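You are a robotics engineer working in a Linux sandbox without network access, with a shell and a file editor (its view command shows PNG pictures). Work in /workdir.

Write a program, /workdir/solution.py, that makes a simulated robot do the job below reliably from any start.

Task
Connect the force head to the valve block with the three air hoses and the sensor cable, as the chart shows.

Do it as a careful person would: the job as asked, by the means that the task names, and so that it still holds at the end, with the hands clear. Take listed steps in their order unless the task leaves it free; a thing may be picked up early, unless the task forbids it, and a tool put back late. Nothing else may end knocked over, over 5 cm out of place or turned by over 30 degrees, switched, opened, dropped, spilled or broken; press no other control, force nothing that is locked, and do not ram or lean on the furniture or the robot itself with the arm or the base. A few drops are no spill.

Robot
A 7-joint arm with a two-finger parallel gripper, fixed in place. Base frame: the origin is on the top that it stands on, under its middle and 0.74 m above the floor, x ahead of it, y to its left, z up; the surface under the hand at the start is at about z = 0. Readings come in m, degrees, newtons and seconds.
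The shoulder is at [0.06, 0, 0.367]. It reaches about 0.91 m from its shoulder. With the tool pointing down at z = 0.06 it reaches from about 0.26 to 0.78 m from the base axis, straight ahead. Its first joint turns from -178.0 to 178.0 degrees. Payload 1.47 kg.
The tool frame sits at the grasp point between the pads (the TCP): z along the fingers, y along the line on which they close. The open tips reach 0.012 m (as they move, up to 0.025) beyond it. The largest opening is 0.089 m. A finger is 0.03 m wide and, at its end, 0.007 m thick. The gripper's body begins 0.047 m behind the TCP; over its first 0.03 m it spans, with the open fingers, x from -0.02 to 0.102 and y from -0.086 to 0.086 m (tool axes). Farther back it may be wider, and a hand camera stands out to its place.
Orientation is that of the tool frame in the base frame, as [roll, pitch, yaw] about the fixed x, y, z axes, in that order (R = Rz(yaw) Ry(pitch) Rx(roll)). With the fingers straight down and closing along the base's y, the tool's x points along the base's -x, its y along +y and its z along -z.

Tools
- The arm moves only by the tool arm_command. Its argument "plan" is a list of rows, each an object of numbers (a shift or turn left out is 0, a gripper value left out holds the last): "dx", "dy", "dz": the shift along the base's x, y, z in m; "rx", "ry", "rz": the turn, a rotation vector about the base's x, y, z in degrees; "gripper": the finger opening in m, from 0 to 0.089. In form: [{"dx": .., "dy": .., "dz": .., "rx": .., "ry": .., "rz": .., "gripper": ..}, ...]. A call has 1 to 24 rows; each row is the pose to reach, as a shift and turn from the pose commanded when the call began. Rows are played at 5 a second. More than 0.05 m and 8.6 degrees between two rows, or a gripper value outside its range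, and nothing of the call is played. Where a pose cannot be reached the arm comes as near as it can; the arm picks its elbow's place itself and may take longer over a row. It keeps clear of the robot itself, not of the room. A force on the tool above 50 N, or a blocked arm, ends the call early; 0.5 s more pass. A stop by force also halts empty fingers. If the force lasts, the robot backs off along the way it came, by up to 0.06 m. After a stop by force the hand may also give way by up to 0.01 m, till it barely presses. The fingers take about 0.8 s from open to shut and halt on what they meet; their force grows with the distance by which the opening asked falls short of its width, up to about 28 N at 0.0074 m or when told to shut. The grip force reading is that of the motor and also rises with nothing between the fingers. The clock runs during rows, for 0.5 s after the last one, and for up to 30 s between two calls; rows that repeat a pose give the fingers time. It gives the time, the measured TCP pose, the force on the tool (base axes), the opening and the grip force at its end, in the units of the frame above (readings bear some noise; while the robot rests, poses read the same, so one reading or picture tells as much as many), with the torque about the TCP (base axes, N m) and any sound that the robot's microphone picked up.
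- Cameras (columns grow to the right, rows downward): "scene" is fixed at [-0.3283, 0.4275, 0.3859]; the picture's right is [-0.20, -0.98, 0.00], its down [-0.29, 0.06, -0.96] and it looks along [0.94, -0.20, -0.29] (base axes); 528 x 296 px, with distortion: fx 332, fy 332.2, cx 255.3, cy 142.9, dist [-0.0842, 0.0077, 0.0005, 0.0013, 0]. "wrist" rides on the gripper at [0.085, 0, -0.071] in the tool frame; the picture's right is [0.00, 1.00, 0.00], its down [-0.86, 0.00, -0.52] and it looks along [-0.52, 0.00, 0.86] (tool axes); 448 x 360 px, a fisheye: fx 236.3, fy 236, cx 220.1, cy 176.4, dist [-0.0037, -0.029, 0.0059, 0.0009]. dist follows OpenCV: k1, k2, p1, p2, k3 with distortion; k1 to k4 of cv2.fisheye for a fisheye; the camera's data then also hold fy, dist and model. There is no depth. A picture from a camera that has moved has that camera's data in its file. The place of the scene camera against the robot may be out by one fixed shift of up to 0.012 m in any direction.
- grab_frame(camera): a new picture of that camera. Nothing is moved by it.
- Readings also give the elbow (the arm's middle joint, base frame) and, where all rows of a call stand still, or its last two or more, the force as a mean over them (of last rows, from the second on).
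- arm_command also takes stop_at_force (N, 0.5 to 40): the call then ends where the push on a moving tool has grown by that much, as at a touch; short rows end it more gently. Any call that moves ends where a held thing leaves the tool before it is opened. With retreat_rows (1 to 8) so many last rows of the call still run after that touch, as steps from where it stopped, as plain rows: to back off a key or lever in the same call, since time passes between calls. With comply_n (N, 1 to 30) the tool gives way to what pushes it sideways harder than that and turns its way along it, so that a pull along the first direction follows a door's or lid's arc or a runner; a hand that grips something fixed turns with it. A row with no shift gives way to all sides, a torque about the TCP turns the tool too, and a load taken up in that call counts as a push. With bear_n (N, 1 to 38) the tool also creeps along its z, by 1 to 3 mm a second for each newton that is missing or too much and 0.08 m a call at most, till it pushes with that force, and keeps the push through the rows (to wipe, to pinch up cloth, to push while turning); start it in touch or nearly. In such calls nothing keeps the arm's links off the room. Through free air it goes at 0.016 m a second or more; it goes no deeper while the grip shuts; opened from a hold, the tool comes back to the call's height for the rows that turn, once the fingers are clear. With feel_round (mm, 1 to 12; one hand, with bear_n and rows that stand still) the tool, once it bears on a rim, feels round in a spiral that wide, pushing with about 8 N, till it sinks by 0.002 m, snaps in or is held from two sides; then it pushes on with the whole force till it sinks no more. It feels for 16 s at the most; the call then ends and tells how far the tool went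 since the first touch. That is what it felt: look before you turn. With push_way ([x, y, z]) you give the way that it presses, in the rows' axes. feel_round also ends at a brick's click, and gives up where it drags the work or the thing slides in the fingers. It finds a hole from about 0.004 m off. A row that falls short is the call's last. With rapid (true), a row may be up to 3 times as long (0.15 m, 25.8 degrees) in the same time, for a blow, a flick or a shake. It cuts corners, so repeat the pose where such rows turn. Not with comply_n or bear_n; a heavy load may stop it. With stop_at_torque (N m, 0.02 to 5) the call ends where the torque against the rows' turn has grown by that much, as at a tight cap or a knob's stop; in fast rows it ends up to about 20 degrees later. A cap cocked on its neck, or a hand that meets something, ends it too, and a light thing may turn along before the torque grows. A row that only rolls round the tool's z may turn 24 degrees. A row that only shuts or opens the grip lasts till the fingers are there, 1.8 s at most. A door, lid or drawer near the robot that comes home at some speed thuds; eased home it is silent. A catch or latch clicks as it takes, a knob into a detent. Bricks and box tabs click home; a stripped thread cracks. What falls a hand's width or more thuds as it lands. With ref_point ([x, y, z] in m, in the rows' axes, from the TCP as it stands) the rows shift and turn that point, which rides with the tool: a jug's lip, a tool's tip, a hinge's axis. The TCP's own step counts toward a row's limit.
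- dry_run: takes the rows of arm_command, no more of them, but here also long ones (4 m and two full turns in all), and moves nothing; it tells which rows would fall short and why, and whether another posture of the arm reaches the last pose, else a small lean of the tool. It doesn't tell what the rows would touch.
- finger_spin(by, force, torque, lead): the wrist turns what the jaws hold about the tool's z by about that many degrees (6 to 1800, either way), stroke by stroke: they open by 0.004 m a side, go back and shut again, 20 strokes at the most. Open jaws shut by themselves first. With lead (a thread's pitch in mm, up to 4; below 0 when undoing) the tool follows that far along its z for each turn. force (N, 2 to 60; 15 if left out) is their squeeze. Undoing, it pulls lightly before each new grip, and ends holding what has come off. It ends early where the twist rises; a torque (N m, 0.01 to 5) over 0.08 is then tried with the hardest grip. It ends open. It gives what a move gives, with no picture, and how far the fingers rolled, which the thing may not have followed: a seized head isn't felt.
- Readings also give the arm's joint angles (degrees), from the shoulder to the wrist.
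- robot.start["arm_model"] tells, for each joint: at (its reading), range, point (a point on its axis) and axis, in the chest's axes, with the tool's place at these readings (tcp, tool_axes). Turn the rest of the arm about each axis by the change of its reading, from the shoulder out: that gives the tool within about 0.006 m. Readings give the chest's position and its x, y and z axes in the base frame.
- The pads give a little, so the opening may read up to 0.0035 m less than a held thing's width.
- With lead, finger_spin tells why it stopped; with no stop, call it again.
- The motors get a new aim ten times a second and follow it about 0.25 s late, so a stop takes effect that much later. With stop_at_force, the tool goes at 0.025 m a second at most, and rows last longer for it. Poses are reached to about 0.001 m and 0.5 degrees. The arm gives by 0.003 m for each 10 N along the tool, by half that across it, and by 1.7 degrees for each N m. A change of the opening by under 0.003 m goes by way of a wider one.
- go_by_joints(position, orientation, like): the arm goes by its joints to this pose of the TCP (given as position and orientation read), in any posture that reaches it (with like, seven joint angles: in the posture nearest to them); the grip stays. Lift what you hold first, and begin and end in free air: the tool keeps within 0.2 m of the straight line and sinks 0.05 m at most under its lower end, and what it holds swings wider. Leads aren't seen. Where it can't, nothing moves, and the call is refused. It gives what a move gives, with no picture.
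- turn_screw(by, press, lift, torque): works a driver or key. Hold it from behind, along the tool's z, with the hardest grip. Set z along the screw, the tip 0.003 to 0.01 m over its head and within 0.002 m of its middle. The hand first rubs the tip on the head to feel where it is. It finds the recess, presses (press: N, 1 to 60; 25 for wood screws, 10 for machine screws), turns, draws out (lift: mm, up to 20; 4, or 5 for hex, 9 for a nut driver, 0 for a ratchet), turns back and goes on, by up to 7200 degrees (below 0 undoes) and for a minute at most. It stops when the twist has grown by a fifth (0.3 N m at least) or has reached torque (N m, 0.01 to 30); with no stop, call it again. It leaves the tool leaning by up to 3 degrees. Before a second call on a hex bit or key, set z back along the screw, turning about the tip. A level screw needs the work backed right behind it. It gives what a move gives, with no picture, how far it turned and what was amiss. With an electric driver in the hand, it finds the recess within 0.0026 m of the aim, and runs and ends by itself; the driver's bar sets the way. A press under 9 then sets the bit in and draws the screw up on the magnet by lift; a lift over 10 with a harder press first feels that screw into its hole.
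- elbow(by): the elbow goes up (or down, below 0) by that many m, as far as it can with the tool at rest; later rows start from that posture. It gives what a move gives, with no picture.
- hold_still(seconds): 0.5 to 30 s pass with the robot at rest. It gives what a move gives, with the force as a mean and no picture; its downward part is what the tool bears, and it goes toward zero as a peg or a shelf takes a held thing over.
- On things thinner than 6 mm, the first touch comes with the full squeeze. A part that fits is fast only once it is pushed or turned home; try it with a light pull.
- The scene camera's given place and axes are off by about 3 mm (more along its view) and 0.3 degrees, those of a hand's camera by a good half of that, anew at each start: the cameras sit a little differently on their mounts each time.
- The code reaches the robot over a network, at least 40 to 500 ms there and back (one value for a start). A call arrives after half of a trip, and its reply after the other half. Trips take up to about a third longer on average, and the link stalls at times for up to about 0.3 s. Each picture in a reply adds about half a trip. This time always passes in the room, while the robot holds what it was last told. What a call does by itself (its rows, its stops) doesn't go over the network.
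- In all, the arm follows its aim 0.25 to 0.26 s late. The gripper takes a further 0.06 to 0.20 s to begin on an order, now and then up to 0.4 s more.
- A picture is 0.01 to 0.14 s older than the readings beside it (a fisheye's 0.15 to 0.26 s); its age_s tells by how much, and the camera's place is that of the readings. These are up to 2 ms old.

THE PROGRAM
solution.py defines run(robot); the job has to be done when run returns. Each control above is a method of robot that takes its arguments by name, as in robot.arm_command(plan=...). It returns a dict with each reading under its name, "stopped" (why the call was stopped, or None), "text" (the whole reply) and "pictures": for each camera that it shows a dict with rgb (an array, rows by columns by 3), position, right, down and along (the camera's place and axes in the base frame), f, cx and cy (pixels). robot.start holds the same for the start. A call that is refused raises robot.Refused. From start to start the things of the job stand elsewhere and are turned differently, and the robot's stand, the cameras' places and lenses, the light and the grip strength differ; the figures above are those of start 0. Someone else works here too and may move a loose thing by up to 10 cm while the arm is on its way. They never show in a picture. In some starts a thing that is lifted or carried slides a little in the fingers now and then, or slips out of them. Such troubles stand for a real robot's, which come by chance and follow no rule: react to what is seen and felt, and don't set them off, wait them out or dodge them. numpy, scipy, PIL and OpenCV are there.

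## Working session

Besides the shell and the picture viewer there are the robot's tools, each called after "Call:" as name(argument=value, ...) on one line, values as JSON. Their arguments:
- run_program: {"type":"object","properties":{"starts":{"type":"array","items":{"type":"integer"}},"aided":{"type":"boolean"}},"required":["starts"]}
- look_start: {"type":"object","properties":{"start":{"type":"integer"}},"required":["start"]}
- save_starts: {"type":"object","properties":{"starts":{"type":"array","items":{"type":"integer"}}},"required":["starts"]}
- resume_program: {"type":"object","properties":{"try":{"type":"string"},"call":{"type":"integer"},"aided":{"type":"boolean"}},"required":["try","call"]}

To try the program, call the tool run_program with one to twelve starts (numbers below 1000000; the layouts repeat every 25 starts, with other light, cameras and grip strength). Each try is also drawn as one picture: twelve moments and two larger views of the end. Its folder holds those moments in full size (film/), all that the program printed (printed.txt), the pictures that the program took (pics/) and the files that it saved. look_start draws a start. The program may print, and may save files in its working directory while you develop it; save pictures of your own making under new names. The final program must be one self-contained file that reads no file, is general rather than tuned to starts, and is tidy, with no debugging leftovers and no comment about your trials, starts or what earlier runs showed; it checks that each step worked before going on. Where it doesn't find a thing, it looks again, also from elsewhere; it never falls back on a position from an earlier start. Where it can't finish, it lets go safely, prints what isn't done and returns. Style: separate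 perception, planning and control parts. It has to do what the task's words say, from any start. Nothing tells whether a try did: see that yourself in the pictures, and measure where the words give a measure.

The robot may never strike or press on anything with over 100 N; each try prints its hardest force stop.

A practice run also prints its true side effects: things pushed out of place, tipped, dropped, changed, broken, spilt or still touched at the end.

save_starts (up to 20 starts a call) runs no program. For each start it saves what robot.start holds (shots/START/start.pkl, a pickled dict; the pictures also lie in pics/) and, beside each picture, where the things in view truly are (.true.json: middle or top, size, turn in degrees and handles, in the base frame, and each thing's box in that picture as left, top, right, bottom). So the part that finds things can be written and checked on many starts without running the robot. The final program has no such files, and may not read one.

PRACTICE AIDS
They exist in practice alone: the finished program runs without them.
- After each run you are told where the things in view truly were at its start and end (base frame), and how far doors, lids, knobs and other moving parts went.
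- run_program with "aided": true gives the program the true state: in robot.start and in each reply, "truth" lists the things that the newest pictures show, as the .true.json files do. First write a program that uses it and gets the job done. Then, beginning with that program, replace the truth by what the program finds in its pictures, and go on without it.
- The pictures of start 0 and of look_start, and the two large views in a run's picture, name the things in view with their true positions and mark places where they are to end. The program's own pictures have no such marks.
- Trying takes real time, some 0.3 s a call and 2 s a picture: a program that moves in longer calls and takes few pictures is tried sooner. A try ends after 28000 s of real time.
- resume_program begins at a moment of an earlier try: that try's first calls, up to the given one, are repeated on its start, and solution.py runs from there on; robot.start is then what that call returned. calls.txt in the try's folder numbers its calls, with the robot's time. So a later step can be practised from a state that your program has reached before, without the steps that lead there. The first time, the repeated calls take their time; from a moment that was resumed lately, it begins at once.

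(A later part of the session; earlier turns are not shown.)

```bash
cd /workdir && cat src/23_leads.py
```

```text
# ---- Plugs and hoses -------------------------------------------------------

def materials(rgb):
    """How well each pixel fits each lead's colour, brass and steel, from 0 to 1."""
    fits = {colour: 1.15 * colour_strength(rgb, colour) for colour in ("red", "blue", "yellow")}
    fits["black"] = (0.74 - rgb.max(-1) - 2.0 * np.maximum(np.ptp(rgb, axis=-1) - 0.08, 0)) / 0.42
    fits["brass"] = 1.5 * fits["yellow"]
    fits["steel"] = 0.55 * (1 - fits["yellow"])
    return {name: np.clip(fit, 0, 1).astype(np.float32) for name, fit in fits.items()}


def long_patches(mask, length):
    """The patches of a mask that span more than this many pixels, with their rims."""
    _, labels, stats, _ = cv2.connectedComponentsWithStats(mask.astype(np.uint8))
    spans = np.hypot(stats[:, cv2.CC_STAT_WIDTH], stats[:, cv2.CC_STAT_HEIGHT])
    return ndimage.binary_dilation(mask & (spans > length)[labels], iterations=2)


class PlugFit:
    """Matches the shape of a plug to the pixels of a view around a first guess."""

    def __init__(self, view, fits, usable, guess, reach):
        self.view = view
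        middle = guess.point(BOOT_END / 2)
        self.pixel_size = np.linalg.norm(middle - view.origin) / view.focal[0]
        rows, columns = np.nonzero(usable)
        pixels = np.column_stack([columns, rows])
        near = np.linalg.norm(pixels - view.project(middle), axis=1) < reach / self.pixel_size
        self.rays = view.rays(pixels[near])
        metal = "steel" if guess.colour == "yellow" else "brass"
        self.parts = [(0.0, NOSE_END, NOSE_RADIUS), (NOSE_END, COLLAR_END, PLUG_RADIUS),
                      (COLLAR_END, BODY_END, PLUG_RADIUS), (BODY_END, BOOT_END, BOOT_RADIUS),
                      (BOOT_END, BOOT_END + 0.008, HOSE_RADIUS)]
        self.fits = np.array([fits[name][rows[near], columns[near]]
                              for name in (metal, metal, guess.colour, "black", guess.colour)])

    def cover(self, plug):
        """How much of each pixel shows each of the plug's parts."""
        back, eye = -plug.axis, self.view.origin - plug.tip
        slope = self.rays @ back
        sine = np.sqrt(np.maximum(1 - slope ** 2, 1e-6))
        miss = np.abs(self.rays @ np.cross(back, eye)) / sine
        station = (eye @ back - slope * (self.rays @ eye)) / sine ** 2
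        covers, free = np.zeros(self.fits.shape), 1.0
        for k in np.argsort([abs(start + end - 2 * eye @ back) for start, end, _ in self.parts]):
            start, end, radius = self.parts[k]
            bulge = np.sqrt(np.maximum(radius ** 2 - miss ** 2, 0)) * np.abs(slope)
            margins = np.array([radius - miss, np.minimum(station - start, end - station) * sine + bulge])
            covers[k] = np.minimum(np.clip(0.5 + margins / (1.5 * self.pixel_size), 0, 1).prod(0), free)
            free = free - covers[k]
        return covers

    def score(self, plug):
        """About 1 where all of a plug's outline matches, and below 0 where none does."""
        return np.sum(self.cover(plug) * (2 * self.fits - 1)) * self.pixel_size ** 2 / PLUG_AREA

    def shares(self, plug):
        """How well the pixels of the plug's metal, body and boot match, each from 0 to 1."""
        cover = self.cover(plug)
        return [np.sum(cover[k] * self.fits[k]) / (np.sum(cover[k]) + 3.0) for k in (slice(2), 2, 3)]

    def best(self, plug_of, steps, spreads=np.inf):
        """The best match among plug_of(values), starting from values of zero."""
        def cost(values):
            return 0.01 * np.sum((values / spreads) ** 2) - self.score(plug_of(values))
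        simplex = np.vstack([np.zeros(len(steps)), np.diag(steps)])
        values = optimize.minimize(cost, simplex[0], method="Nelder-Mead", options={
            "initial_simplex": simplex, "xatol": np.inf, "fatol": 2e-4}).x
        plug = plug_of(values)
        plug.score = self.score(plug)
        return plug


@dataclass
class End:
    """A loose end of a lead: its plug, if seen, and its hose from there on as points.

    The first point lies `station` behind the plug's tip.
    """
    plug: Plug
    hose: np.ndarray
    station: float = BOOT_END

    @property
    def heading(self):
        return self.plug.heading if self.plug else heading_of(self.hose[0] - self.hose[3])

    @property
    def middle(self):
        """Where the plug is, or else where it should be."""
        return self.plug.middle if self.plug else self.hose[0] + (self.station - BODY_MIDDLE) * direction(self.heading)

    @property
    def course(self):
        """Points all along the lead; what is not seen of it is taken to run straight on."""
        unseen = max(HOSE_LENGTH - TableMap.STEP * (len(self.hose) - 1), 0) + BOOT_END
        onward = direction(heading_of(self.hose[-1] - self.hose[-12:][0]))
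        return np.vstack([self.middle, self.hose, self.hose[-1] + unseen * onward])


class TableMap:
    """What one view shows of the table in front of the blocks, mapped from above."""

    CELL, STEP = 0.0015, 0.008

    def __init__(self, view, bench):
        self.view, self.bench = view, bench
        self.usable = view.clear_of([box.corners() for box in bench.obstacles] + view.fingers)
        self.fits = materials(view.rgb / self._light()[..., None])
        self.corner = bench.point(-0.48, TABLE_EDGE + 0.025, PLUG_RADIUS)
        self.grid = plane_grid(self.corner, self.CELL * bench.along, -self.CELL * bench.outward, 660, 285)
        self.seen = view.sample(self.usable.astype(np.float32), self.grid) > 0.99
        self.heights = {colour: bench.hose_height(colour, self.grid) for colour in COLOURS}
        self.maps = {colour: view.sample(self.fits[colour] * self.usable, level(self.grid, height[..., None]))
                     for colour, height in self.heights.items()}
        self.ends = {}
        for colour in COLOURS:
            self.ends[colour] = self._find_ends(colour)

    def _light(self):
        """The brightness of the bare table at each pixel, shadows included."""
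        size = 2 * round(0.018 * self.view.focal[0] / self.view.origin[2]) + 1
        bright = cv2.GaussianBlur(self.view.rgb.min(-1), (0, 0), 1.0)
        closed = cv2.morphologyEx(bright, cv2.MORPH_CLOSE, np.ones((size, size), np.uint8))
        return np.clip(cv2.blur(closed, (size // 2, size // 2)), 0.45, 1.3)

    def _blurred(self, image, blur):
        return cv2.GaussianBlur(image.astype(np.float32), (0, 0), blur / self.CELL)

    def _peaks(self, image, least, count):
        """The places of a map's highest peaks."""
        for _ in range(count):
            peak = np.unravel_index(np.argmax(image), image.shape)
            if image[peak] < least:
                return
            yield self.grid[peak]
            image = image * (np.linalg.norm(self.grid - self.grid[peak], axis=-1) > 0.022)

    def read(self, image, points):
        """Values of a map where the camera sees these points."""
        eye = self.view.origin
        offset = eye + (points - eye) * (eye[2] - PLUG_RADIUS) / (eye[2] - points[..., 2:]) - self.corner
        cells = np.stack([-offset @ self.bench.outward, offset @ self.bench.along]) / self.CELL
        return ndimage.map_coordinates(image, cells, order=1, output=np.float32)

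    def _others(self, colour, above=0.0):
        return np.any([(self.maps[other] > 0.5) & (self.heights[other] > above)
                       for other in COLOURS if other != colour], axis=0)

    def clutter(self, colour, above=0.0, blur=0.0005):
        """A map of the leads other than this one, as far as they stand `above` the table."""
        taken = self._others(colour, above)
        for end in self.ends[colour]:
            taken &= ~end.plug.covers(self.grid, 0.004)
        for other in set(COLOURS) - {colour} if above < 2 * PLUG_RADIUS else ():
            for end in self.ends[other]:
                taken |= end.plug.covers(self.grid, 0.001)
        return self._blurred(taken, blur)

    def lies_on(self, upper, lower, hose):
        """Whether the lead coloured `upper` hides a part of this stretch of the `lower` one's hose."""
        points = np.linspace(hose[:-1], hose[1:], 4, endpoint=False)
        return np.sum((self.read(self.maps[upper], points) > 0.6) & (self.read(self.maps[lower], points) < 0.3)) > 1

    def trace(self, colour, places, headings, length):
        """Follow a hose by a beam search from the best of these starts; its points and score."""
        hose, covered = self.maps[colour], (self._others(colour) | ~self.seen).astype(np.float32)
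        turns = np.array([-14.0, -7.0, -3.0, 0.0, 3.0, 7.0, 14.0])
        paths, headings = level(places, HOSE_RADIUS)[:, None], np.asarray(headings, float)
        scores, best = np.zeros(len(paths)), (paths[0], 0.0)
        for _ in range(round(length / self.STEP)):
            parents = np.repeat(np.arange(len(paths)), len(turns))
            headings = (headings[:, None] + turns).ravel()
            step, aside = self.STEP * direction(headings), 0.011 * direction(headings + 90)
            places = paths[parents, -1] + step
            between = places - step / 2
            gains = ((self.read(hose, places) + self.read(hose, between)) / 2 - 0.2
                     - (self.read(hose, between + aside) + self.read(hose, between - aside)) / 2)
            gains = np.where(self.read(covered, between) > 0.5, np.maximum(gains, -0.08), gains)
            scores = (scores[:, None] - 0.0008 * turns ** 2).ravel() + gains
            order = np.argsort(-scores)
            cells = np.column_stack([places[order, :2] / 0.002, headings[order] / 8]).round()
            keep = order[np.sort(np.unique(cells, axis=0, return_index=True)[1])[:150]]
            paths = np.concatenate([paths[parents[keep]], places[keep, None]], axis=1)
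            headings, scores = headings[keep], scores[keep]
            if scores[0] > best[1]:
                best = (paths[0], scores[0])
            elif scores[0] < best[1] - 1.2:
                break
        return best

    def find_hose(self, colour):
        """The longest stretch of this colour's hose, as points; None if there is none."""
        ridges = self._blurred(self.maps[colour], 0.002) - self._blurred(self.maps[colour], 0.007)
        around, found = np.arange(0, 360, 10), [(None, 3.0)]
        deeper_than_shadow = 0.62 if colour == "black" else 0.4
        for seed in self._peaks(ridges, 0.1, 8):
            half, _ = self.trace(colour, np.tile(seed, (len(around), 1)), around, HOSE_LENGTH)
            if len(half) > 2:
                hose, score = self.trace(colour, half[-1:], [heading_of(half[-3] - half[-1])], HOSE_LENGTH)
                if np.median(self.read(self.maps[colour], hose)) > deeper_than_shadow:
                    found.append((hose, score))
        return max(found, key=lambda trace: trace[1])[0]

    def end_from(self, anchor):
        """The loose end of a lead as far as its hose can be followed from its filled port; or None."""
        hose, _ = self.trace(anchor.colour, anchor.hose_start[None], [anchor.inward + 180], HOSE_LENGTH)
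        return End(None, hose[::-1], BOOT_END + HOSE_LENGTH - self.STEP * (len(hose) - 1)) if len(hose) > 15 else None

    def hose_near(self, colour, place, heading):
        """The place and heading of the hose that runs near `place`; None if there is none."""
        for reach, turns in ((0.02, (-20, 0, 20)), (0.055, (-35, -15, 0, 15, 35))):
            starts = [(place - 3 * self.STEP * direction(heading + turn) + aside * direction(heading + 90), heading + turn)
                      for aside in np.arange(-reach, reach, 0.001) for turn in turns]
            points, score = self.trace(colour, *map(np.array, zip(*starts)), 6 * self.STEP)
            if len(points) >= 6 and score > 1.0:
                return points[2:5].mean(0), wrap(heading_of(points[5] - points[1]), heading)
        return None

    def plugs_near(self, expected):
        """The plugs seen near an expected one, or else that one if it shows wherever no other lead hides it."""
        plugs = [end.plug for end in self.ends[expected.colour]
                 if np.linalg.norm(end.plug.middle - expected.middle) < 0.06]
        hidden = np.any([self.fits[other] > 0.5 for other in COLOURS if other != expected.colour], axis=0)
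        _, body, _ = PlugFit(self.view, self.fits, self.usable & ~hidden, expected, 0.05).shares(expected)
        return plugs or ([expected] if body > 0.55 else [])

    def _find_ends(self, colour):
        """The ends of this lead whose plugs are seen lying on the table, the best match first."""
        blobs = self._blurred(self.maps[colour], 0.005)
        if colour == "black":
            blobs *= self._blurred(self.maps["yellow"], 0.01) > 0.004
        ends = []
        found = filter(None, (self._end_at(colour, peak) for peak in self._peaks(blobs, 0.45, 8)))
        for end in sorted(found, key=lambda end: -end.plug.score):
            if all(np.linalg.norm(end.plug.middle - other.plug.middle) > 0.013 for other in ends):
                ends.append(end)
        return ends[:2 - sum(port.colour == colour for port in self.bench.filled)]

    def _end_at(self, colour, middle):
        """The plug whose body lies near `middle`, with its hose; None if it is no plug."""
        def lying(place, heading):
            return Plug(colour, place + BODY_MIDDLE * direction(heading), wrap(heading))
        around = np.arange(0, 360, 6)
        tail, _ = self.trace(colour, middle + 0.022 * direction(around), around, 0.07)
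        if len(tail) < 3:
            return None
        ahead = heading_of(middle - tail[1])
        fit = PlugFit(self.view, self.fits, self.usable, lying(middle, ahead), 0.05)
        guess = max((lying(middle + shift * direction(ahead), ahead + turn)
                     for turn in (-24, -12, 0, 12, 24) for shift in (-0.003, 0, 0.004)), key=fit.score)
        plug = fit.best(lambda v: lying(guess.middle + [v[0], v[1], 0], guess.heading + v[2]),
                        (0.002, 0.002, 8.0), np.array([0.01, 0.01, 15.0]))
        metal, body, _ = fit.shares(plug)
        if plug.score < 0.0 or body < 0.55 or (colour == "black" and metal < 0.25):
            return None
        hose, _ = self.trace(colour, plug.point(BOOT_END)[None], [plug.heading + 180], HOSE_LENGTH)
        return End(plug, hose) if len(hose) > 3 and not self._is_mirage(plug) else None

    def _is_mirage(self, plug):
        """Whether a match is only a hose that passes another lead: it runs on, or a plug lies there already."""
        _, onward = self.trace(plug.colour, plug.tip[None], [plug.heading], 0.06)
        return onward > 1.5 or any(end.plug.score > 0.2 and end.plug.covers(plug.point(NOSE_END), 0.0)
                                   for ends in self.ends.values() for end in ends)


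class CloseFit(PlugFit):
    """The match of a plug between the fingers.

    How much of a brass nose shows tells how the plug is tipped, so brass counts for more, and
    the yellow cable, which looks like it, is left out.  Black counts for less, since the
    fingers' shadow is as dark.
    """

    def __init__(self, view, guess):
        fits, usable = materials(view.rgb), view.clear_of(view.fingers)
        if guess.colour != "yellow":
            usable &= ~long_patches(fits["yellow"] > 0.5, 0.06 * view.focal[0] / np.linalg.norm(guess.tip - view.origin))
        super().__init__(view, fits, usable, guess, 0.05)

    def score(self, plug):
        if plug.colour == "yellow":
            return super().score(plug)
        cover = self.cover(plug)
        brass = cover[0] + cover[1]
        gain = (6 * np.sum(brass * (2 * self.fits[0] - 1.1 * brass))
                + (0.5 if plug.colour == "black" else 1.0) * np.sum(cover[2:] * (2 * self.fits[2:] - 1)))
        return gain * self.pixel_size ** 2 / PLUG_AREA


def plug_between_fingers(view, expected, on_table):
    """The plug between the fingers, which may have slid and tipped from where it is expected.

    One view does not tell how far off it is: it is taken to touch the table if it lies
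    there, and otherwise to have slid across the line of sight.
    """
    fit, aside = CloseFit(view, expected), direction(expected.heading + 90)
    way = np.cross(aside, UP if on_table else view.origin - expected.middle)
    way /= np.linalg.norm(way)
    shifts = list(itertools.product(np.linspace(-0.018, 0.018, 19), (-0.004, 0.0, 0.004) if on_table else (0.0,)))
    spreads = np.array([0.01, 0.003, 6.0] if on_table else [0.01, 0.001, 1.5])

    def moved(pitch, slide, sideways, turn=0.0):
        plug = Plug(expected.colour, np.zeros(3), expected.heading + turn, pitch)
        plug.tip = expected.middle + slide * way + sideways * aside + BODY_MIDDLE * plug.axis
        return plug.resting() if on_table else plug

    def fitted(pitch):
        start = max(shifts, key=lambda shift: fit.score(moved(pitch, *shift)) - 2 * abs(shift[0]))
        return fit.best(lambda v: moved(pitch, *(v[:2] + start), v[2]), (0.001, 0.001, 2.0), spreads)
    doubt = 0.05 if on_table else 0.08
    return max(map(fitted, (-30, -24, -17, -10, 0, 12)),
               key=lambda plug: plug.score - doubt * min(abs(plug.pitch - expected.pitch) / 10, 1))


def plug_as_felt(seen, expected, view, shortfall):
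    """The plug seen in this view, given that a touch found its tip `shortfall` farther back.

    That also tells how much of a slide across the line of sight was really one along the plug.
    """
    sight = seen.tip - view.origin
    rise = np.clip(-shortfall * sight[2] / np.linalg.norm(level(sight)), *sorted((0, (expected.middle - seen.middle)[2])))
    return replace(seen, tip=seen.tip - shortfall * direction(seen.heading) + rise * UP)


def stand_off(view, port):
    """How far the plug in this port stands proud of it; None if the view does not show it there."""
    def standing(out, aside=0.0):
        return Plug(port.colour, port.point(out - NOSE_END) + aside * direction(port.inward + 90), port.inward)
    fit = PlugFit(view, materials(view.rgb), view.clear_of(view.fingers), standing(0.004), 0.045)
    fit.fits[0] = 0.5
    plug = fit.best(lambda v: standing(*v), (0.002, 0.001), np.array([0.004, 0.002]))
    offset = plug.tip - standing(0.0).tip
    out, aside = -offset @ direction(port.inward), offset @ direction(port.inward + 90)
    LOG('sits', port.colour, port.side, plug.score, out * 1000, aside * 1000, fit.shares(plug))
    return out if plug.score > 0.3 and out < NOSE_END and abs(aside) < 0.005 else None
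```

```bash
cd /workdir && cat src/30_planning.py
```

```text
# ============================================================================
# Planning
# ============================================================================

PARK = Pose(np.array([0.38, 0.28, 0.42]), -75.0)
SEARCH_POSES = [Pose(np.array([0.42, 0.30, 0.25]), -75.0, 20.0),
                Pose(np.array([0.38, 0.28, 0.28]), -45.0, 20.0),
                Pose(np.array([0.48, 0.28, 0.28]), -105.0, 15.0)]
# How far behind its tip a plug is gripped: by its body, or by its boot to push on the body from behind.
GRIP_STATION, BOOT_STATION = 0.035, BODY_END + FINGER_HALF_WIDTH + 0.003
RUN_INS = (0.0, -0.008, 0.01, 0.02, 0.03, 0.04, 0.05, 0.06)
LEANS, INSERT_LEANS = (0.0, 7.0, 14.0, 20.0), (-6.0, 24.0)
CARRY_HEIGHT, TRAVEL_HEIGHT = 0.11, 0.18
PLUG_OPENING, HOSE_OPENING, PARTING_OPENING = 0.024, 0.018, 0.04
SHALLOW_HEIGHT, SHALLOW_ROLL = 0.0057, 20.0
SAFE_OUT = TABLE_EDGE - 0.095
# A wide and a tight way for a lead to run from its socket: how far toward the other block, and how far out.
ARCHES = (((0, 0.02), (0, 0.12), (0.04, 0.19), (0.13, 0.23)), ((0, 0.02), (0.01, 0.1), (0.05, 0.15), (0.13, 0.19)))


def aim(target, heading, tilt, distance, above=0.0):
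    """The pose whose camera sees `target` at this distance, `above` degrees off its axis."""
    pose = Pose(np.zeros(3), heading, tilt)
    lean = np.radians(tilt + CAMERA_LEAN - above)
    sight = np.sin(lean) * direction(heading) - np.cos(lean) * UP
    return pose.at(target - distance * sight - pose.axes @ CAMERA_IN_TOOL)


def label_pose(block, attempt):
    return aim(block.centre, block.inward + (0, -8, 8)[attempt], 36, 0.19 - 0.01 * attempt, 8)


def calibration_poses(bench):
    near, far = bench.blocks
    return [aim(near.centre, near.inward - 42, 12, 0.25), label_pose(near, 0), label_pose(far, 0),
            aim(far.centre, far.inward + 42, 12, 0.25), Pose(bench.point(0, 0.08, 0.17), bench.inward)]


def chart_route(bench, attempt):
    """Poses that rise in front of the chart and then look down on it."""
    return [Pose(bench.point(0, 0.05, 0.42), bench.inward, 15),
            Pose(bench.point((0, -0.02, 0.02)[attempt], -0.08, 0.50 - 0.01 * attempt), bench.inward, 30)]


def table_poses(bench, side, attempt=0):
    """Poses for looking at the table: this side of it, all of it, and the other side."""
    aside = (0.0, 0.04, -0.04)[attempt % 3]
    return [Pose(bench.point(u + aside * side, n + abs(aside), z), bench.inward)
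            for u, n, z in ((0.16 * side, 0.17, 0.22), (0, 0.15, 0.30), (-0.16 * side, 0.17, 0.22))]


def inspection_poses(block):
    return [Pose(level(block.centre + out * block.outward + aside * block.right, 0.17), block.inward)
            for out, aside in ((0.04, 0.0), (0.08, 0.04), (0.08, -0.04))]


def ports_of(bench, wiring):
    return [Port(colour, side, block.socket(wiring[colour][k]), block.inward)
            for k, (side, block) in enumerate(zip((-1, 1), bench.blocks)) for colour in COLOURS]


def stretch(pose):
    """How far out from the shoulder's axis this pose takes the wrist."""
    return np.linalg.norm(level(pose.position - HAND_LENGTH * pose.axes[:, 2] - SHOULDER))


def wrist_range(place, margin=0.0):
    """The least and the greatest heading that the hand can have at this place, less a margin."""
    bearing = heading_of(place - SHOULDER)
    return bearing - 350 + margin, bearing - 5 - margin


def within_reach(pose):
    """The pose, drawn in and turned as far as the arm's length and the wrist's range require."""
    excess = max(stretch(pose) - WRIST_REACH + np.interp(pose.position[2], (0.1, 0.3), (0.0, 0.035)), 0)
    return replace(pose.shifted(-excess * direction(heading_of(pose.position - SHOULDER))),
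                   heading=float(np.clip(pose.heading, *wrist_range(pose.position))))


def can_take(bench, pose, opening, margin=0.0):
    """Whether the hand can come straight down to this pose, with `margin` to spare around it."""
    least, most = wrist_range(pose.position, 600 * margin)
    if not (0.2 + margin < stretch(pose) < WRIST_REACH and least < pose.heading < most):
        return False
    points = hand_points(opening) @ pose.axes.T + pose.position
    return all(box.distance(level(pose.position, box.low)) > 0.2
               or box.reaching_down().distance(points).min() > box.berth + margin for box in bench.obstacles)


@dataclass
class Grasp:
    """A grip at a place on the table, `station` behind the tip of a lead that runs along `facing`.

    The fingers land `run_in` nearer the tip and slide back along the table, which sweeps
    off any other lead that crosses there.  A `shallow` grip on a plug stays above a hose
    that lies beside it and lets the hand `roll` away from a block, but is only good for
    moving the plug into the open.
    """
    place: np.ndarray
    heading: float
    facing: float
    station: float
    run_in: float = 0.0
    shallow: bool = False
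    roll: float = 0.0

    @property
    def on_plug(self):
        return self.station < BOOT_END

    @property
    def opening(self):
        return PLUG_OPENING + round(0.0005 * abs(self.heading - self.facing), 3) if self.on_plug else HOSE_OPENING

    def pose(self):
        """The fingertips stand on the table.  For a plug that lies far out, the hand leans."""
        for tilt in LEANS if self.on_plug and not self.shallow else LEANS[:1]:
            pose = Pose(np.zeros(3), self.heading, tilt, self.roll)
            height = SHALLOW_HEIGHT if self.shallow else FINGER_HALF_WIDTH * np.sin(np.radians(tilt))
            pose = pose.at(level(self.place, height) - pose.fingertips)
            if stretch(pose.shifted(max(self.run_in, 0) * direction(self.facing))) < WRIST_REACH - 0.01:
                break
        return pose

    @property
    def landing(self):
        return self.pose.shifted(self.run_in * direction(self.facing))

    def has_room(self, bench, margin=0.0):
        return bench.n(self.place) < TABLE_EDGE - 0.015 - margin and all(
            can_take(bench, pose, self.opening, margin) for pose in (self.pose, self.landing)[:1 + bool(self.run_in)])

    @property
    def effort(self):
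        if self.on_plug:
            return (self.pose.tilt / 100 + 0.8 * self.shallow + abs(self.roll) / 18
                    + (0.15 + 6 * abs(self.run_in) if self.run_in else 0.0))
        twist = self.heading - self.facing
        return 1.0 + 6 * self.station + abs(twist) / 1800 + abs(wrap(2 * twist)) / 80


class Crowding:
    """Tells how much the other leads are in the way of grips on one lead."""

    def __init__(self, table, colour):
        self.table = table
        self.low, self.thick, self.high = (table.clutter(colour, above) for above in (0.0, 0.01, 0.02))

    def _share(self, image, pose, nearest, farthest):
        offsets = np.array([(x, side * y, 0) for x in np.linspace(-0.018, 0.018, 15)
                            for y in np.arange(nearest, farthest + 0.001, 0.0015) for side in (-1, 1)])
        return self.table.read(image, level(pose.fingertips + turned(offsets, pose.heading), HOSE_RADIUS)).mean()

    def cost(self, grasp):
        """No lead may be under the fingertips, and no raised one between them or close beside them."""
        inner, outer = (PLUG_RADIUS if grasp.on_plug else HOSE_RADIUS) + 0.003, grasp.opening / 2 + FINGER_THICKNESS
        underfoot = self.thick if grasp.shallow else self.low
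        return (grasp.effort + 30 * self._share(underfoot, grasp.landing, inner, outer)
                + 15 * self._share(self.high, grasp.landing, 0.0, outer)
                + 3 * self._share(self.high, grasp.landing, outer, outer + 0.015))


@dataclass
class Record:
    """What has been tried for one port: the grips that failed, and where its plug was laid."""
    failed: list = field(default_factory=list)
    laid: list = field(default_factory=list)

    @property
    def attempts(self):
        return len(self.failed) + len(self.laid)


@dataclass
class Sighting:
    """The loose end that belongs in a port, and the map in which it was found."""
    port: Port
    end: End
    table: TableMap


@dataclass
class Step:
    """One thing to do for a port: a grip, and the lead's place of `rest` if it is not connected at once.

    It is then laid ready to be taken, or only `aside`.  `hardship` tells how much harder the
    other leads make the step.
    """
    sighting: Sighting
    grasp: Grasp
    rest: Grasp = None
    plug_place: np.ndarray = None
    hardship: float = 0.0
    aside: bool = False

    @property
    def port(self):
        return self.sighting.port


def natural_heading(port, heading):
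    """The heading of a loose end, counted so that turning it to its port leaves no loop."""
    return wrap(heading, port.inward + 90 * port.side)


def sight(port, table):
    """The sighting of this port's loose end; None if the map does not show its lead."""
    ends = list(table.ends[port.colour])
    if anchor := table.bench.anchor(port):
        end = ends[0] if ends else table.end_from(anchor)
    else:
        if len(ends) == 1:
            ends.append(End(None, ends[0].hose[::-1]))
        elif not ends and (hose := table.find_hose(port.colour)) is not None:
            ends = [End(None, hose), End(None, hose[::-1])]
        end = max(ends, key=lambda end: port.side * table.bench.u(end.hose[0]), default=None)
    return end and Sighting(port, end, table)


def plug_under(colour, place, facing):
    """The plug on the table that a grip at this place is right for."""
    return Plug(colour, level(place, PLUG_RADIUS) + GRIP_STATION * direction(facing), facing)


def plug_grasps(plug, port):
    """Grips on a plug; they are a little askew where the wrist cannot turn far enough."""
    place, facing = level(plug.point(GRIP_STATION)), natural_heading(port, plug.heading)
    skew = np.clip(np.clip(facing, *wrist_range(place, 2)) - facing, -16, 16)
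    grasp = Grasp(place, facing + skew, facing, GRIP_STATION)
    firm = [replace(grasp, run_in=run_in) for run_in in RUN_INS]
    roll = np.copysign(SHALLOW_ROLL, wrap(port.inward - facing))
    return firm + [replace(grasp, shallow=True)] + [replace(grasp, shallow=True, roll=roll) for grasp in firm[:5]]


def hose_grasps(end, port, farthest):
    """Grips all along a hose, with the hand either way round, and square or a little askew."""
    for k in range(3, len(end.hose) - 2):
        facing = natural_heading(port, heading_of(end.hose[k - 2] - end.hose[k + 2]))
        if (station := end.station + k * TableMap.STEP) < farthest:
            for flip, skew in itertools.product((0, -180, 180), (0, -11, 11)):
                yield Grasp(level(end.hose[k]), facing + flip + skew, facing, station)


def seen_again(grasp, table, port):
    """The same grip as a closer view shows it; None if the lead has gone or there is no room."""
    grasps = []
    if grasp.on_plug:
        grasps = [seen for plug in table.plugs_near(plug_under(port.colour, grasp.place, grasp.facing))
                  for seen in plug_grasps(plug, port) if seen.shallow == grasp.shallow]
    elif found := table.hose_near(port.colour, grasp.place, grasp.heading):
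        point, heading = found
        facing = grasp.facing + wrap(2 * (heading - grasp.facing)) / 2
        grasps = [Grasp(level(point + shift * direction(facing)), heading + skew, facing, grasp.station + abs(shift))
                  for skew in (0, -6, 6, -12, 12) for shift in (0, -0.005, 0.005)]
    return min((seen for seen in grasps if np.linalg.norm(seen.place - grasp.place) < 0.06
                and abs(seen.facing - grasp.facing) < 40 and seen.has_room(table.bench, -0.003)),
               key=Crowding(table, port.colour).cost, default=None)


def free_layings(grasp, sighting, bend):
    """Ways to lay a lead with two loose ends: the grip's places, the plug's places, the turns, the costs.

    The hoses are stiff: unless a turn only uncurls it, the whole lead follows the hand and pushes
    on the others.  So it is turned little, and is not sent toward the table's edge or over its end.
    """
    port, bench = sighting.port, sighting.table.bench
    most = max(30, 120 * min(0.1 / grasp.station, 1) ** 2) // 15 * 15
    u, n, turns = (values.ravel() for values in np.meshgrid(
        np.arange(-0.345, 0.346, 0.015), np.arange(0.07, 0.251, 0.015), np.arange(-most, most + 1, 15)))
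    plugs = bench.point(u[:, None], n[:, None])
    places = plugs - (grasp.station - BODY_MIDDLE) * direction(grasp.facing + bend + turns)
    course = sighting.end.course[::-6]
    chord = heading_of(grasp.place - course[0])
    curl = wrap(chord - grasp.facing)
    swings = 0.8 * (turns - np.clip(turns, min(curl + 20, 0), max(curl - 20, 0)))
    outermost = bench.n(places[:, None] + turned(course - grasp.place, swings[:, None])).max(1)
    slants = port.side * (grasp.facing + bend + turns - port.inward)
    costs = (np.abs(turns) / 200 + np.abs(slants - 75) / 400 + 3 * np.maximum((places - grasp.place) @ bench.outward, 0)
             + 30 * np.maximum(outermost - max(bench.n(course).max(), SAFE_OUT), 0)
             + 8 * grasp.on_plug * np.maximum((grasp.place - places) @ direction(chord), 0))
    on_table = TABLE_END + port.side * u > HOSE_LENGTH + 2 * BOOT_END
    return places, plugs, turns, np.where(on_table & (slants > 15) & (slants < 120), costs, np.inf)


def anchored_layings(grasp, port, anchor):
    """The same for a lead with one end in its port, which only stays in an easy arc from there."""
    bends, shapes = (values.ravel() for values in np.meshgrid(np.arange(66, 151, 3), np.geomspace(1.3, 6, 12)))
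    shares = 1 - np.linspace(1, 0, 30) ** shapes[:, None]
    headings = port.inward + port.side * (180 - bends[:, None] * shares)
    places = level(anchor.hose_start) + direction(headings).mean(1) * (HOSE_LENGTH + BOOT_END - grasp.station - 0.01)
    plugs = places + (grasp.station - BODY_MIDDLE) * direction(headings[:, -1])
    span = plugs - level(anchor.hose_start)
    costs = (6 * np.maximum(0.42 - np.linalg.norm(span, axis=1), 0)
             + 6 * np.maximum(-span @ direction(anchor.inward) - 0.11, 0))
    return places, plugs, headings[:, -1] - grasp.facing, costs


def relaying(grasp, sighting, record, ready, keep_off=()):
    """The step that lays a lead in the open, and not across the ends in `keep_off`; or None.

    With `ready`, the hand must then be able to take its plug.
    """
    port, table, bench = sighting.port, sighting.table, sighting.table.bench
    if anchor := bench.anchor(port):
        places, plugs, turns, costs = anchored_layings(grasp, port, anchor)
        plug_heading, margin = grasp.facing, 0.02
    else:
        bend = np.clip(wrap(heading_of(sighting.end.middle - grasp.place) - grasp.facing), -10, 10)
        places, plugs, turns, costs = free_layings(grasp, sighting, bend)
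        plug_heading = grasp.facing + 1.5 * bend
        margin = min(0.015 + 0.15 * max(grasp.station - 0.1, 0) + 0.008 * len(record.laid), 0.04)
    clutter = table.clutter(port.colour, blur=0.014)
    tried = [failed.place for failed in record.failed] + record.laid
    costs = (costs + 12 * table.read(clutter, plugs) + 4 * table.read(clutter, places)
             + 4 * np.linalg.norm(places - grasp.place, axis=1)
             + 10 * np.maximum(np.linalg.norm(level(plugs - SHOULDER), axis=1) - WRIST_REACH, 0)
             + sum(np.linalg.norm(plugs - spot, axis=1) < 0.03 for spot in tried))
    tails = np.linspace(plugs, plugs - 0.22 * direction(plug_heading + turns), 15)
    for end in keep_off:
        gaps = np.linalg.norm(level(tails[:, :, None] - end.course[:24]), axis=-1).min(axis=(0, 2))
        costs += np.where(gaps < 0.015, np.inf, 20 * np.maximum(0.04 - gaps, 0))
    in_the_open = (np.minimum(bench.n(places), bench.n(plugs)) > 0.06) & (bench.n(plugs) < TABLE_EDGE - 0.035)
    for k in sorted(np.flatnonzero(in_the_open & np.isfinite(costs)), key=costs.__getitem__):
        rest = Grasp(places[k], grasp.heading + turns[k], grasp.facing + turns[k], grasp.station)
        on_plug = Grasp(plugs[k], plug_heading + turns[k], plug_heading + turns[k], GRIP_STATION)
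        if (on_plug.has_room(bench, margin) if ready else bench.n(plugs[k]) > 0.15) and rest.has_room(bench):
            return Step(sighting, grasp, rest, plugs[k])
    return None


def step_for(sighting, record):
    """The easiest step for a loose end; None if there is none."""
    port, end, table = sighting.port, sighting.end, sighting.table
    crowding, anchor = Crowding(table, port.colour), table.bench.anchor(port)

    def cost(grasp):
        return crowding.cost(grasp) + 2 * sum(np.linalg.norm(grasp.place - failed.place) < 0.02
                                              for failed in record.failed if failed.shallow == grasp.shallow)
    grasps = [*(plug_grasps(end.plug, port) if end.plug else []), *hose_grasps(end, port, 0.3 if anchor else 0.38)]
    if anchor and len(end.hose) < 30 and (from_anchor := table.end_from(anchor)):
        grasps += hose_grasps(from_anchor, port, 0.3)
    grasps = [grasp for grasp in grasps if grasp.has_room(table.bench)]
    for ready, grasp in itertools.product((True, False), sorted(grasps, key=cost)[:12]):
        firm = grasp.on_plug and not grasp.shallow
        if step := Step(sighting, grasp) if firm else relaying(grasp, sighting, record, ready):
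            return replace(step, hardship=cost(grasp) - min(other.effort for other in grasps))
    return None


def hindrance(step, other):
    """How much it would hinder the other step if this one came first."""
    port, table, bench = step.port, step.sighting.table, step.sighting.table.bench
    u = bench.u(port.mouth)
    corners = np.array([[bench.point(u - port.side * inward, n) for inward, n in arch] for arch in ARCHES])
    arches = np.linspace(corners[:, :-1], corners[:, 1:], 10)

    def under_arch(points, part=slice(None)):
        covered = arches[:, :, part].reshape(-1, 3)
        return np.linalg.norm(level(np.array(points)[:, None] - covered), axis=-1).min() < 0.03
    buried = under_arch([other.sighting.end.middle, other.grasp.place])
    if other.rest:
        buried = 1.5 * (buried or under_arch(other.sighting.end.course, slice(1)))
    shut_out = not other.grasp.has_room(Bench(bench.blocks, bench.filled | {port}))
    crossed = under_arch(other.sighting.end.course) and abs(bench.u(other.port.mouth)) < abs(u)
    lifted = [0.6 * table.lies_on(other.port.colour, port.colour, step.sighting.end.hose[:count]) for count in (18, 32)]
    if step.aside:
        return lifted[0]
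    return max(buried, 1.6 * shut_out, 0.45 * crossed) * (0.3 if step.rest else 1.0) + sum(lifted)


def setting_aside(step, steps, record):
    """The step that moves this step's plug out of the way of the inner ports' steps; None if there is no call for it."""
    bench = step.sighting.table.bench
    inner = [other for other in steps if abs(bench.u(other.port.mouth)) < abs(bench.u(step.port.mouth))]
    if (step.rest or not bench.anchor(step.port) or len(record.laid) > 1
            or all(hindrance(other, step) < 1 for other in inner)):
        return None
    aside = relaying(step.grasp, step.sighting, record, True, [other.sighting.end for other in inner])
    return aside and replace(aside, hardship=step.hardship, aside=True)


def next_step(sightings, records, last_port):
    """The step to do next on one block; None if there is none.

    The block is filled from the inside outward, unless that would bury or lift another end,
    another lead is in the way, a lead lies near the table's edge or has just been laid ready.
    """
    steps = [step for sighting in sightings if (step := step_for(sighting, records[sighting.port]))]
    asides = [aside for step in steps if (aside := setting_aside(step, steps, records[step.port]))]

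    def cost(step):
        bench, record = step.sighting.table.bench, records[step.port]
        outermost = bench.n(step.sighting.end.middle if bench.anchor(step.port) else step.sighting.end.course).max()
        return (abs(bench.u(step.port.mouth)) + min(step.hardship, 1.5) + 0.3 * len(record.failed)
                + step.aside * (0.6 + 0.4 * len(record.laid))
                + sum(hindrance(step, other) for other in steps if other.port is not step.port)
                - 12 * np.clip(outermost - SAFE_OUT - 0.03, 0, 0.06) - 0.5 * (step.port is last_port))
    for step in steps + asides: LOG('   option', step.port.colour + '_aside' * step.aside, cost(step), step.hardship, [hindrance(step, o) for o in steps if o.port is not step.port], step.sighting.end.plug, step.grasp, step.rest)
    return min(steps + asides, key=cost, default=None)


def out_front(bench, pose):
    return pose.shifted(max(0.055 - bench.n(pose.position), 0) * bench.outward)


def carry_route(bench, start, goal):
    """Poses that lift a lead and carry it, clear of the blocks, to above the goal."""
    start, goal = start.raised_to(CARRY_HEIGHT), goal.raised_to(CARRY_HEIGHT)
    return [start, out_front(bench, start), out_front(bench, goal)]


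def is_buried(grasp, sighting):
    """Whether another lead lies on, or arches over, the stretch between a grip and its plug."""
    table, colour, end = sighting.table, sighting.port.colour, sighting.end
    hose = end.hose[:round((grasp.station - end.station) / TableMap.STEP) + 1]
    return (table.read(table.clutter(colour, above=0.02, blur=0.004), np.vstack([end.middle, hose])).max() > 0.2
            or any(table.lies_on(other, colour, hose) for other in COLOURS if other != colour))


def relay_route(bench, start, step, high):
    """Poses that carry a held lead to above its resting place.

    The `high` way draws it up and back, out from under the other leads, and lays it on top
    of them.  Half of a lead with two loose ends stays on the table, and more if it is pushed
    backward, or it would curl up.  If its plug then cannot hang clear of the others, it
    stays low and slides along under them.
    """
    station, rest, anchor = step.grasp.station, step.rest, bench.anchor(step.port)
    behind = HOSE_LENGTH + BOOT_END - station
    pushed = max((step.grasp.place - rest.place) @ direction(step.grasp.facing), 0)
    height = min(0.03 + station, 0.3 if anchor else 0.025 + 0.5 * (behind - pushed))
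    buried = not anchor and is_buried(step.grasp, step.sighting)
    high = high and not (buried and height < station and pushed < 0.04)
    height = max(height * high, CARRY_HEIGHT)
    back = 0.5 * station if high and (anchor or buried) else 0.0
    top = start.shifted(-back * direction(step.grasp.facing)).raised_to(height)
    beyond = rest.pose.shifted(0.2 * height * direction(rest.facing)).raised_to(height)
    corners = [start.raised_to(CARRY_HEIGHT), out_front(bench, top), out_front(bench, beyond),
               rest.pose.raised_to(CARRY_HEIGHT * 0.7)]
    route = [first.toward(second, share) for first, second in zip(corners, corners[1:]) for share in (0.25, 0.5, 0.75, 1)]
    if anchor:
        route = [on_leash(pose, anchor.hose_start, 0.86 * (behind - 0.01)) for pose in route]
    return [corners[0], *map(within_reach, route), rest.pose.shifted(0.02 * UP)]


def on_leash(pose, post, length):
    """The pose, drawn in so that its fingertips are within this length of the post."""
    offset = pose.fingertips - post
    rise = min(offset[2], 0.55 * length)
    share = min(np.sqrt(length ** 2 - rise ** 2) / np.linalg.norm(level(offset)), 1)
    return pose.shifted(level(share * offset, rise) - offset)


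def pose_at_port(port, tool, plug, gap):
    """The pose that holds the plug, as `tool` now does, `gap` in front of its socket."""
    tip_in_tool = (plug.tip - tool.position) @ tool.axes
    pose = Pose(np.zeros(3), tool.heading + wrap(port.inward - plug.heading, port.inward - tool.heading),
                float(np.clip(tool.tilt - plug.pitch, *INSERT_LEANS)))
    return pose.at(port.point(gap) - pose.axes @ tip_in_tool)


def fit_to_insert(plug, tool):
    """Whether a held plug sticks out far enough, and the hand can lean so as to hold it about level."""
    return ((plug.tip - tool.fingertips) @ plug.axis - FINGER_HALF_WIDTH > NOSE_END - 0.003
            and INSERT_LEANS[0] - 12 < tool.tilt - plug.pitch < INSERT_LEANS[1] + 12)


def search_offsets(port):
    """Shifts across a socket at which to try a plug, the likeliest first; its height is the least sure."""
    shifts = [(0.0022 * i, 0.00125 * j) for i in (-1, 0, 1) for j in range(-6, 7) if (i + j) % 2 == 0]
    return [aside * direction(port.inward + 90) + up * UP
            for aside, up in sorted(shifts, key=lambda shift: np.hypot(1.5 * shift[0], shift[1]))]


def pose_round_plug(port, proud, station):
    """The pose whose fingers stand on either side of a plug that is this far proud of its socket."""
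    return Pose(port.point(station - NOSE_END + proud) + (FINGER_REACH - PLUG_RADIUS) * UP, port.inward)


def carried(plug, tool, new_tool):
    """The held plug after the tool has gone from one pose to another."""
    turn = new_tool.axes @ tool.axes.T
    axis = turn @ plug.axis
    return Plug(plug.colour, new_tool.position + turn @ (plug.tip - tool.position),
                heading_of(axis), float(np.degrees(np.arcsin(axis[2]))))
```

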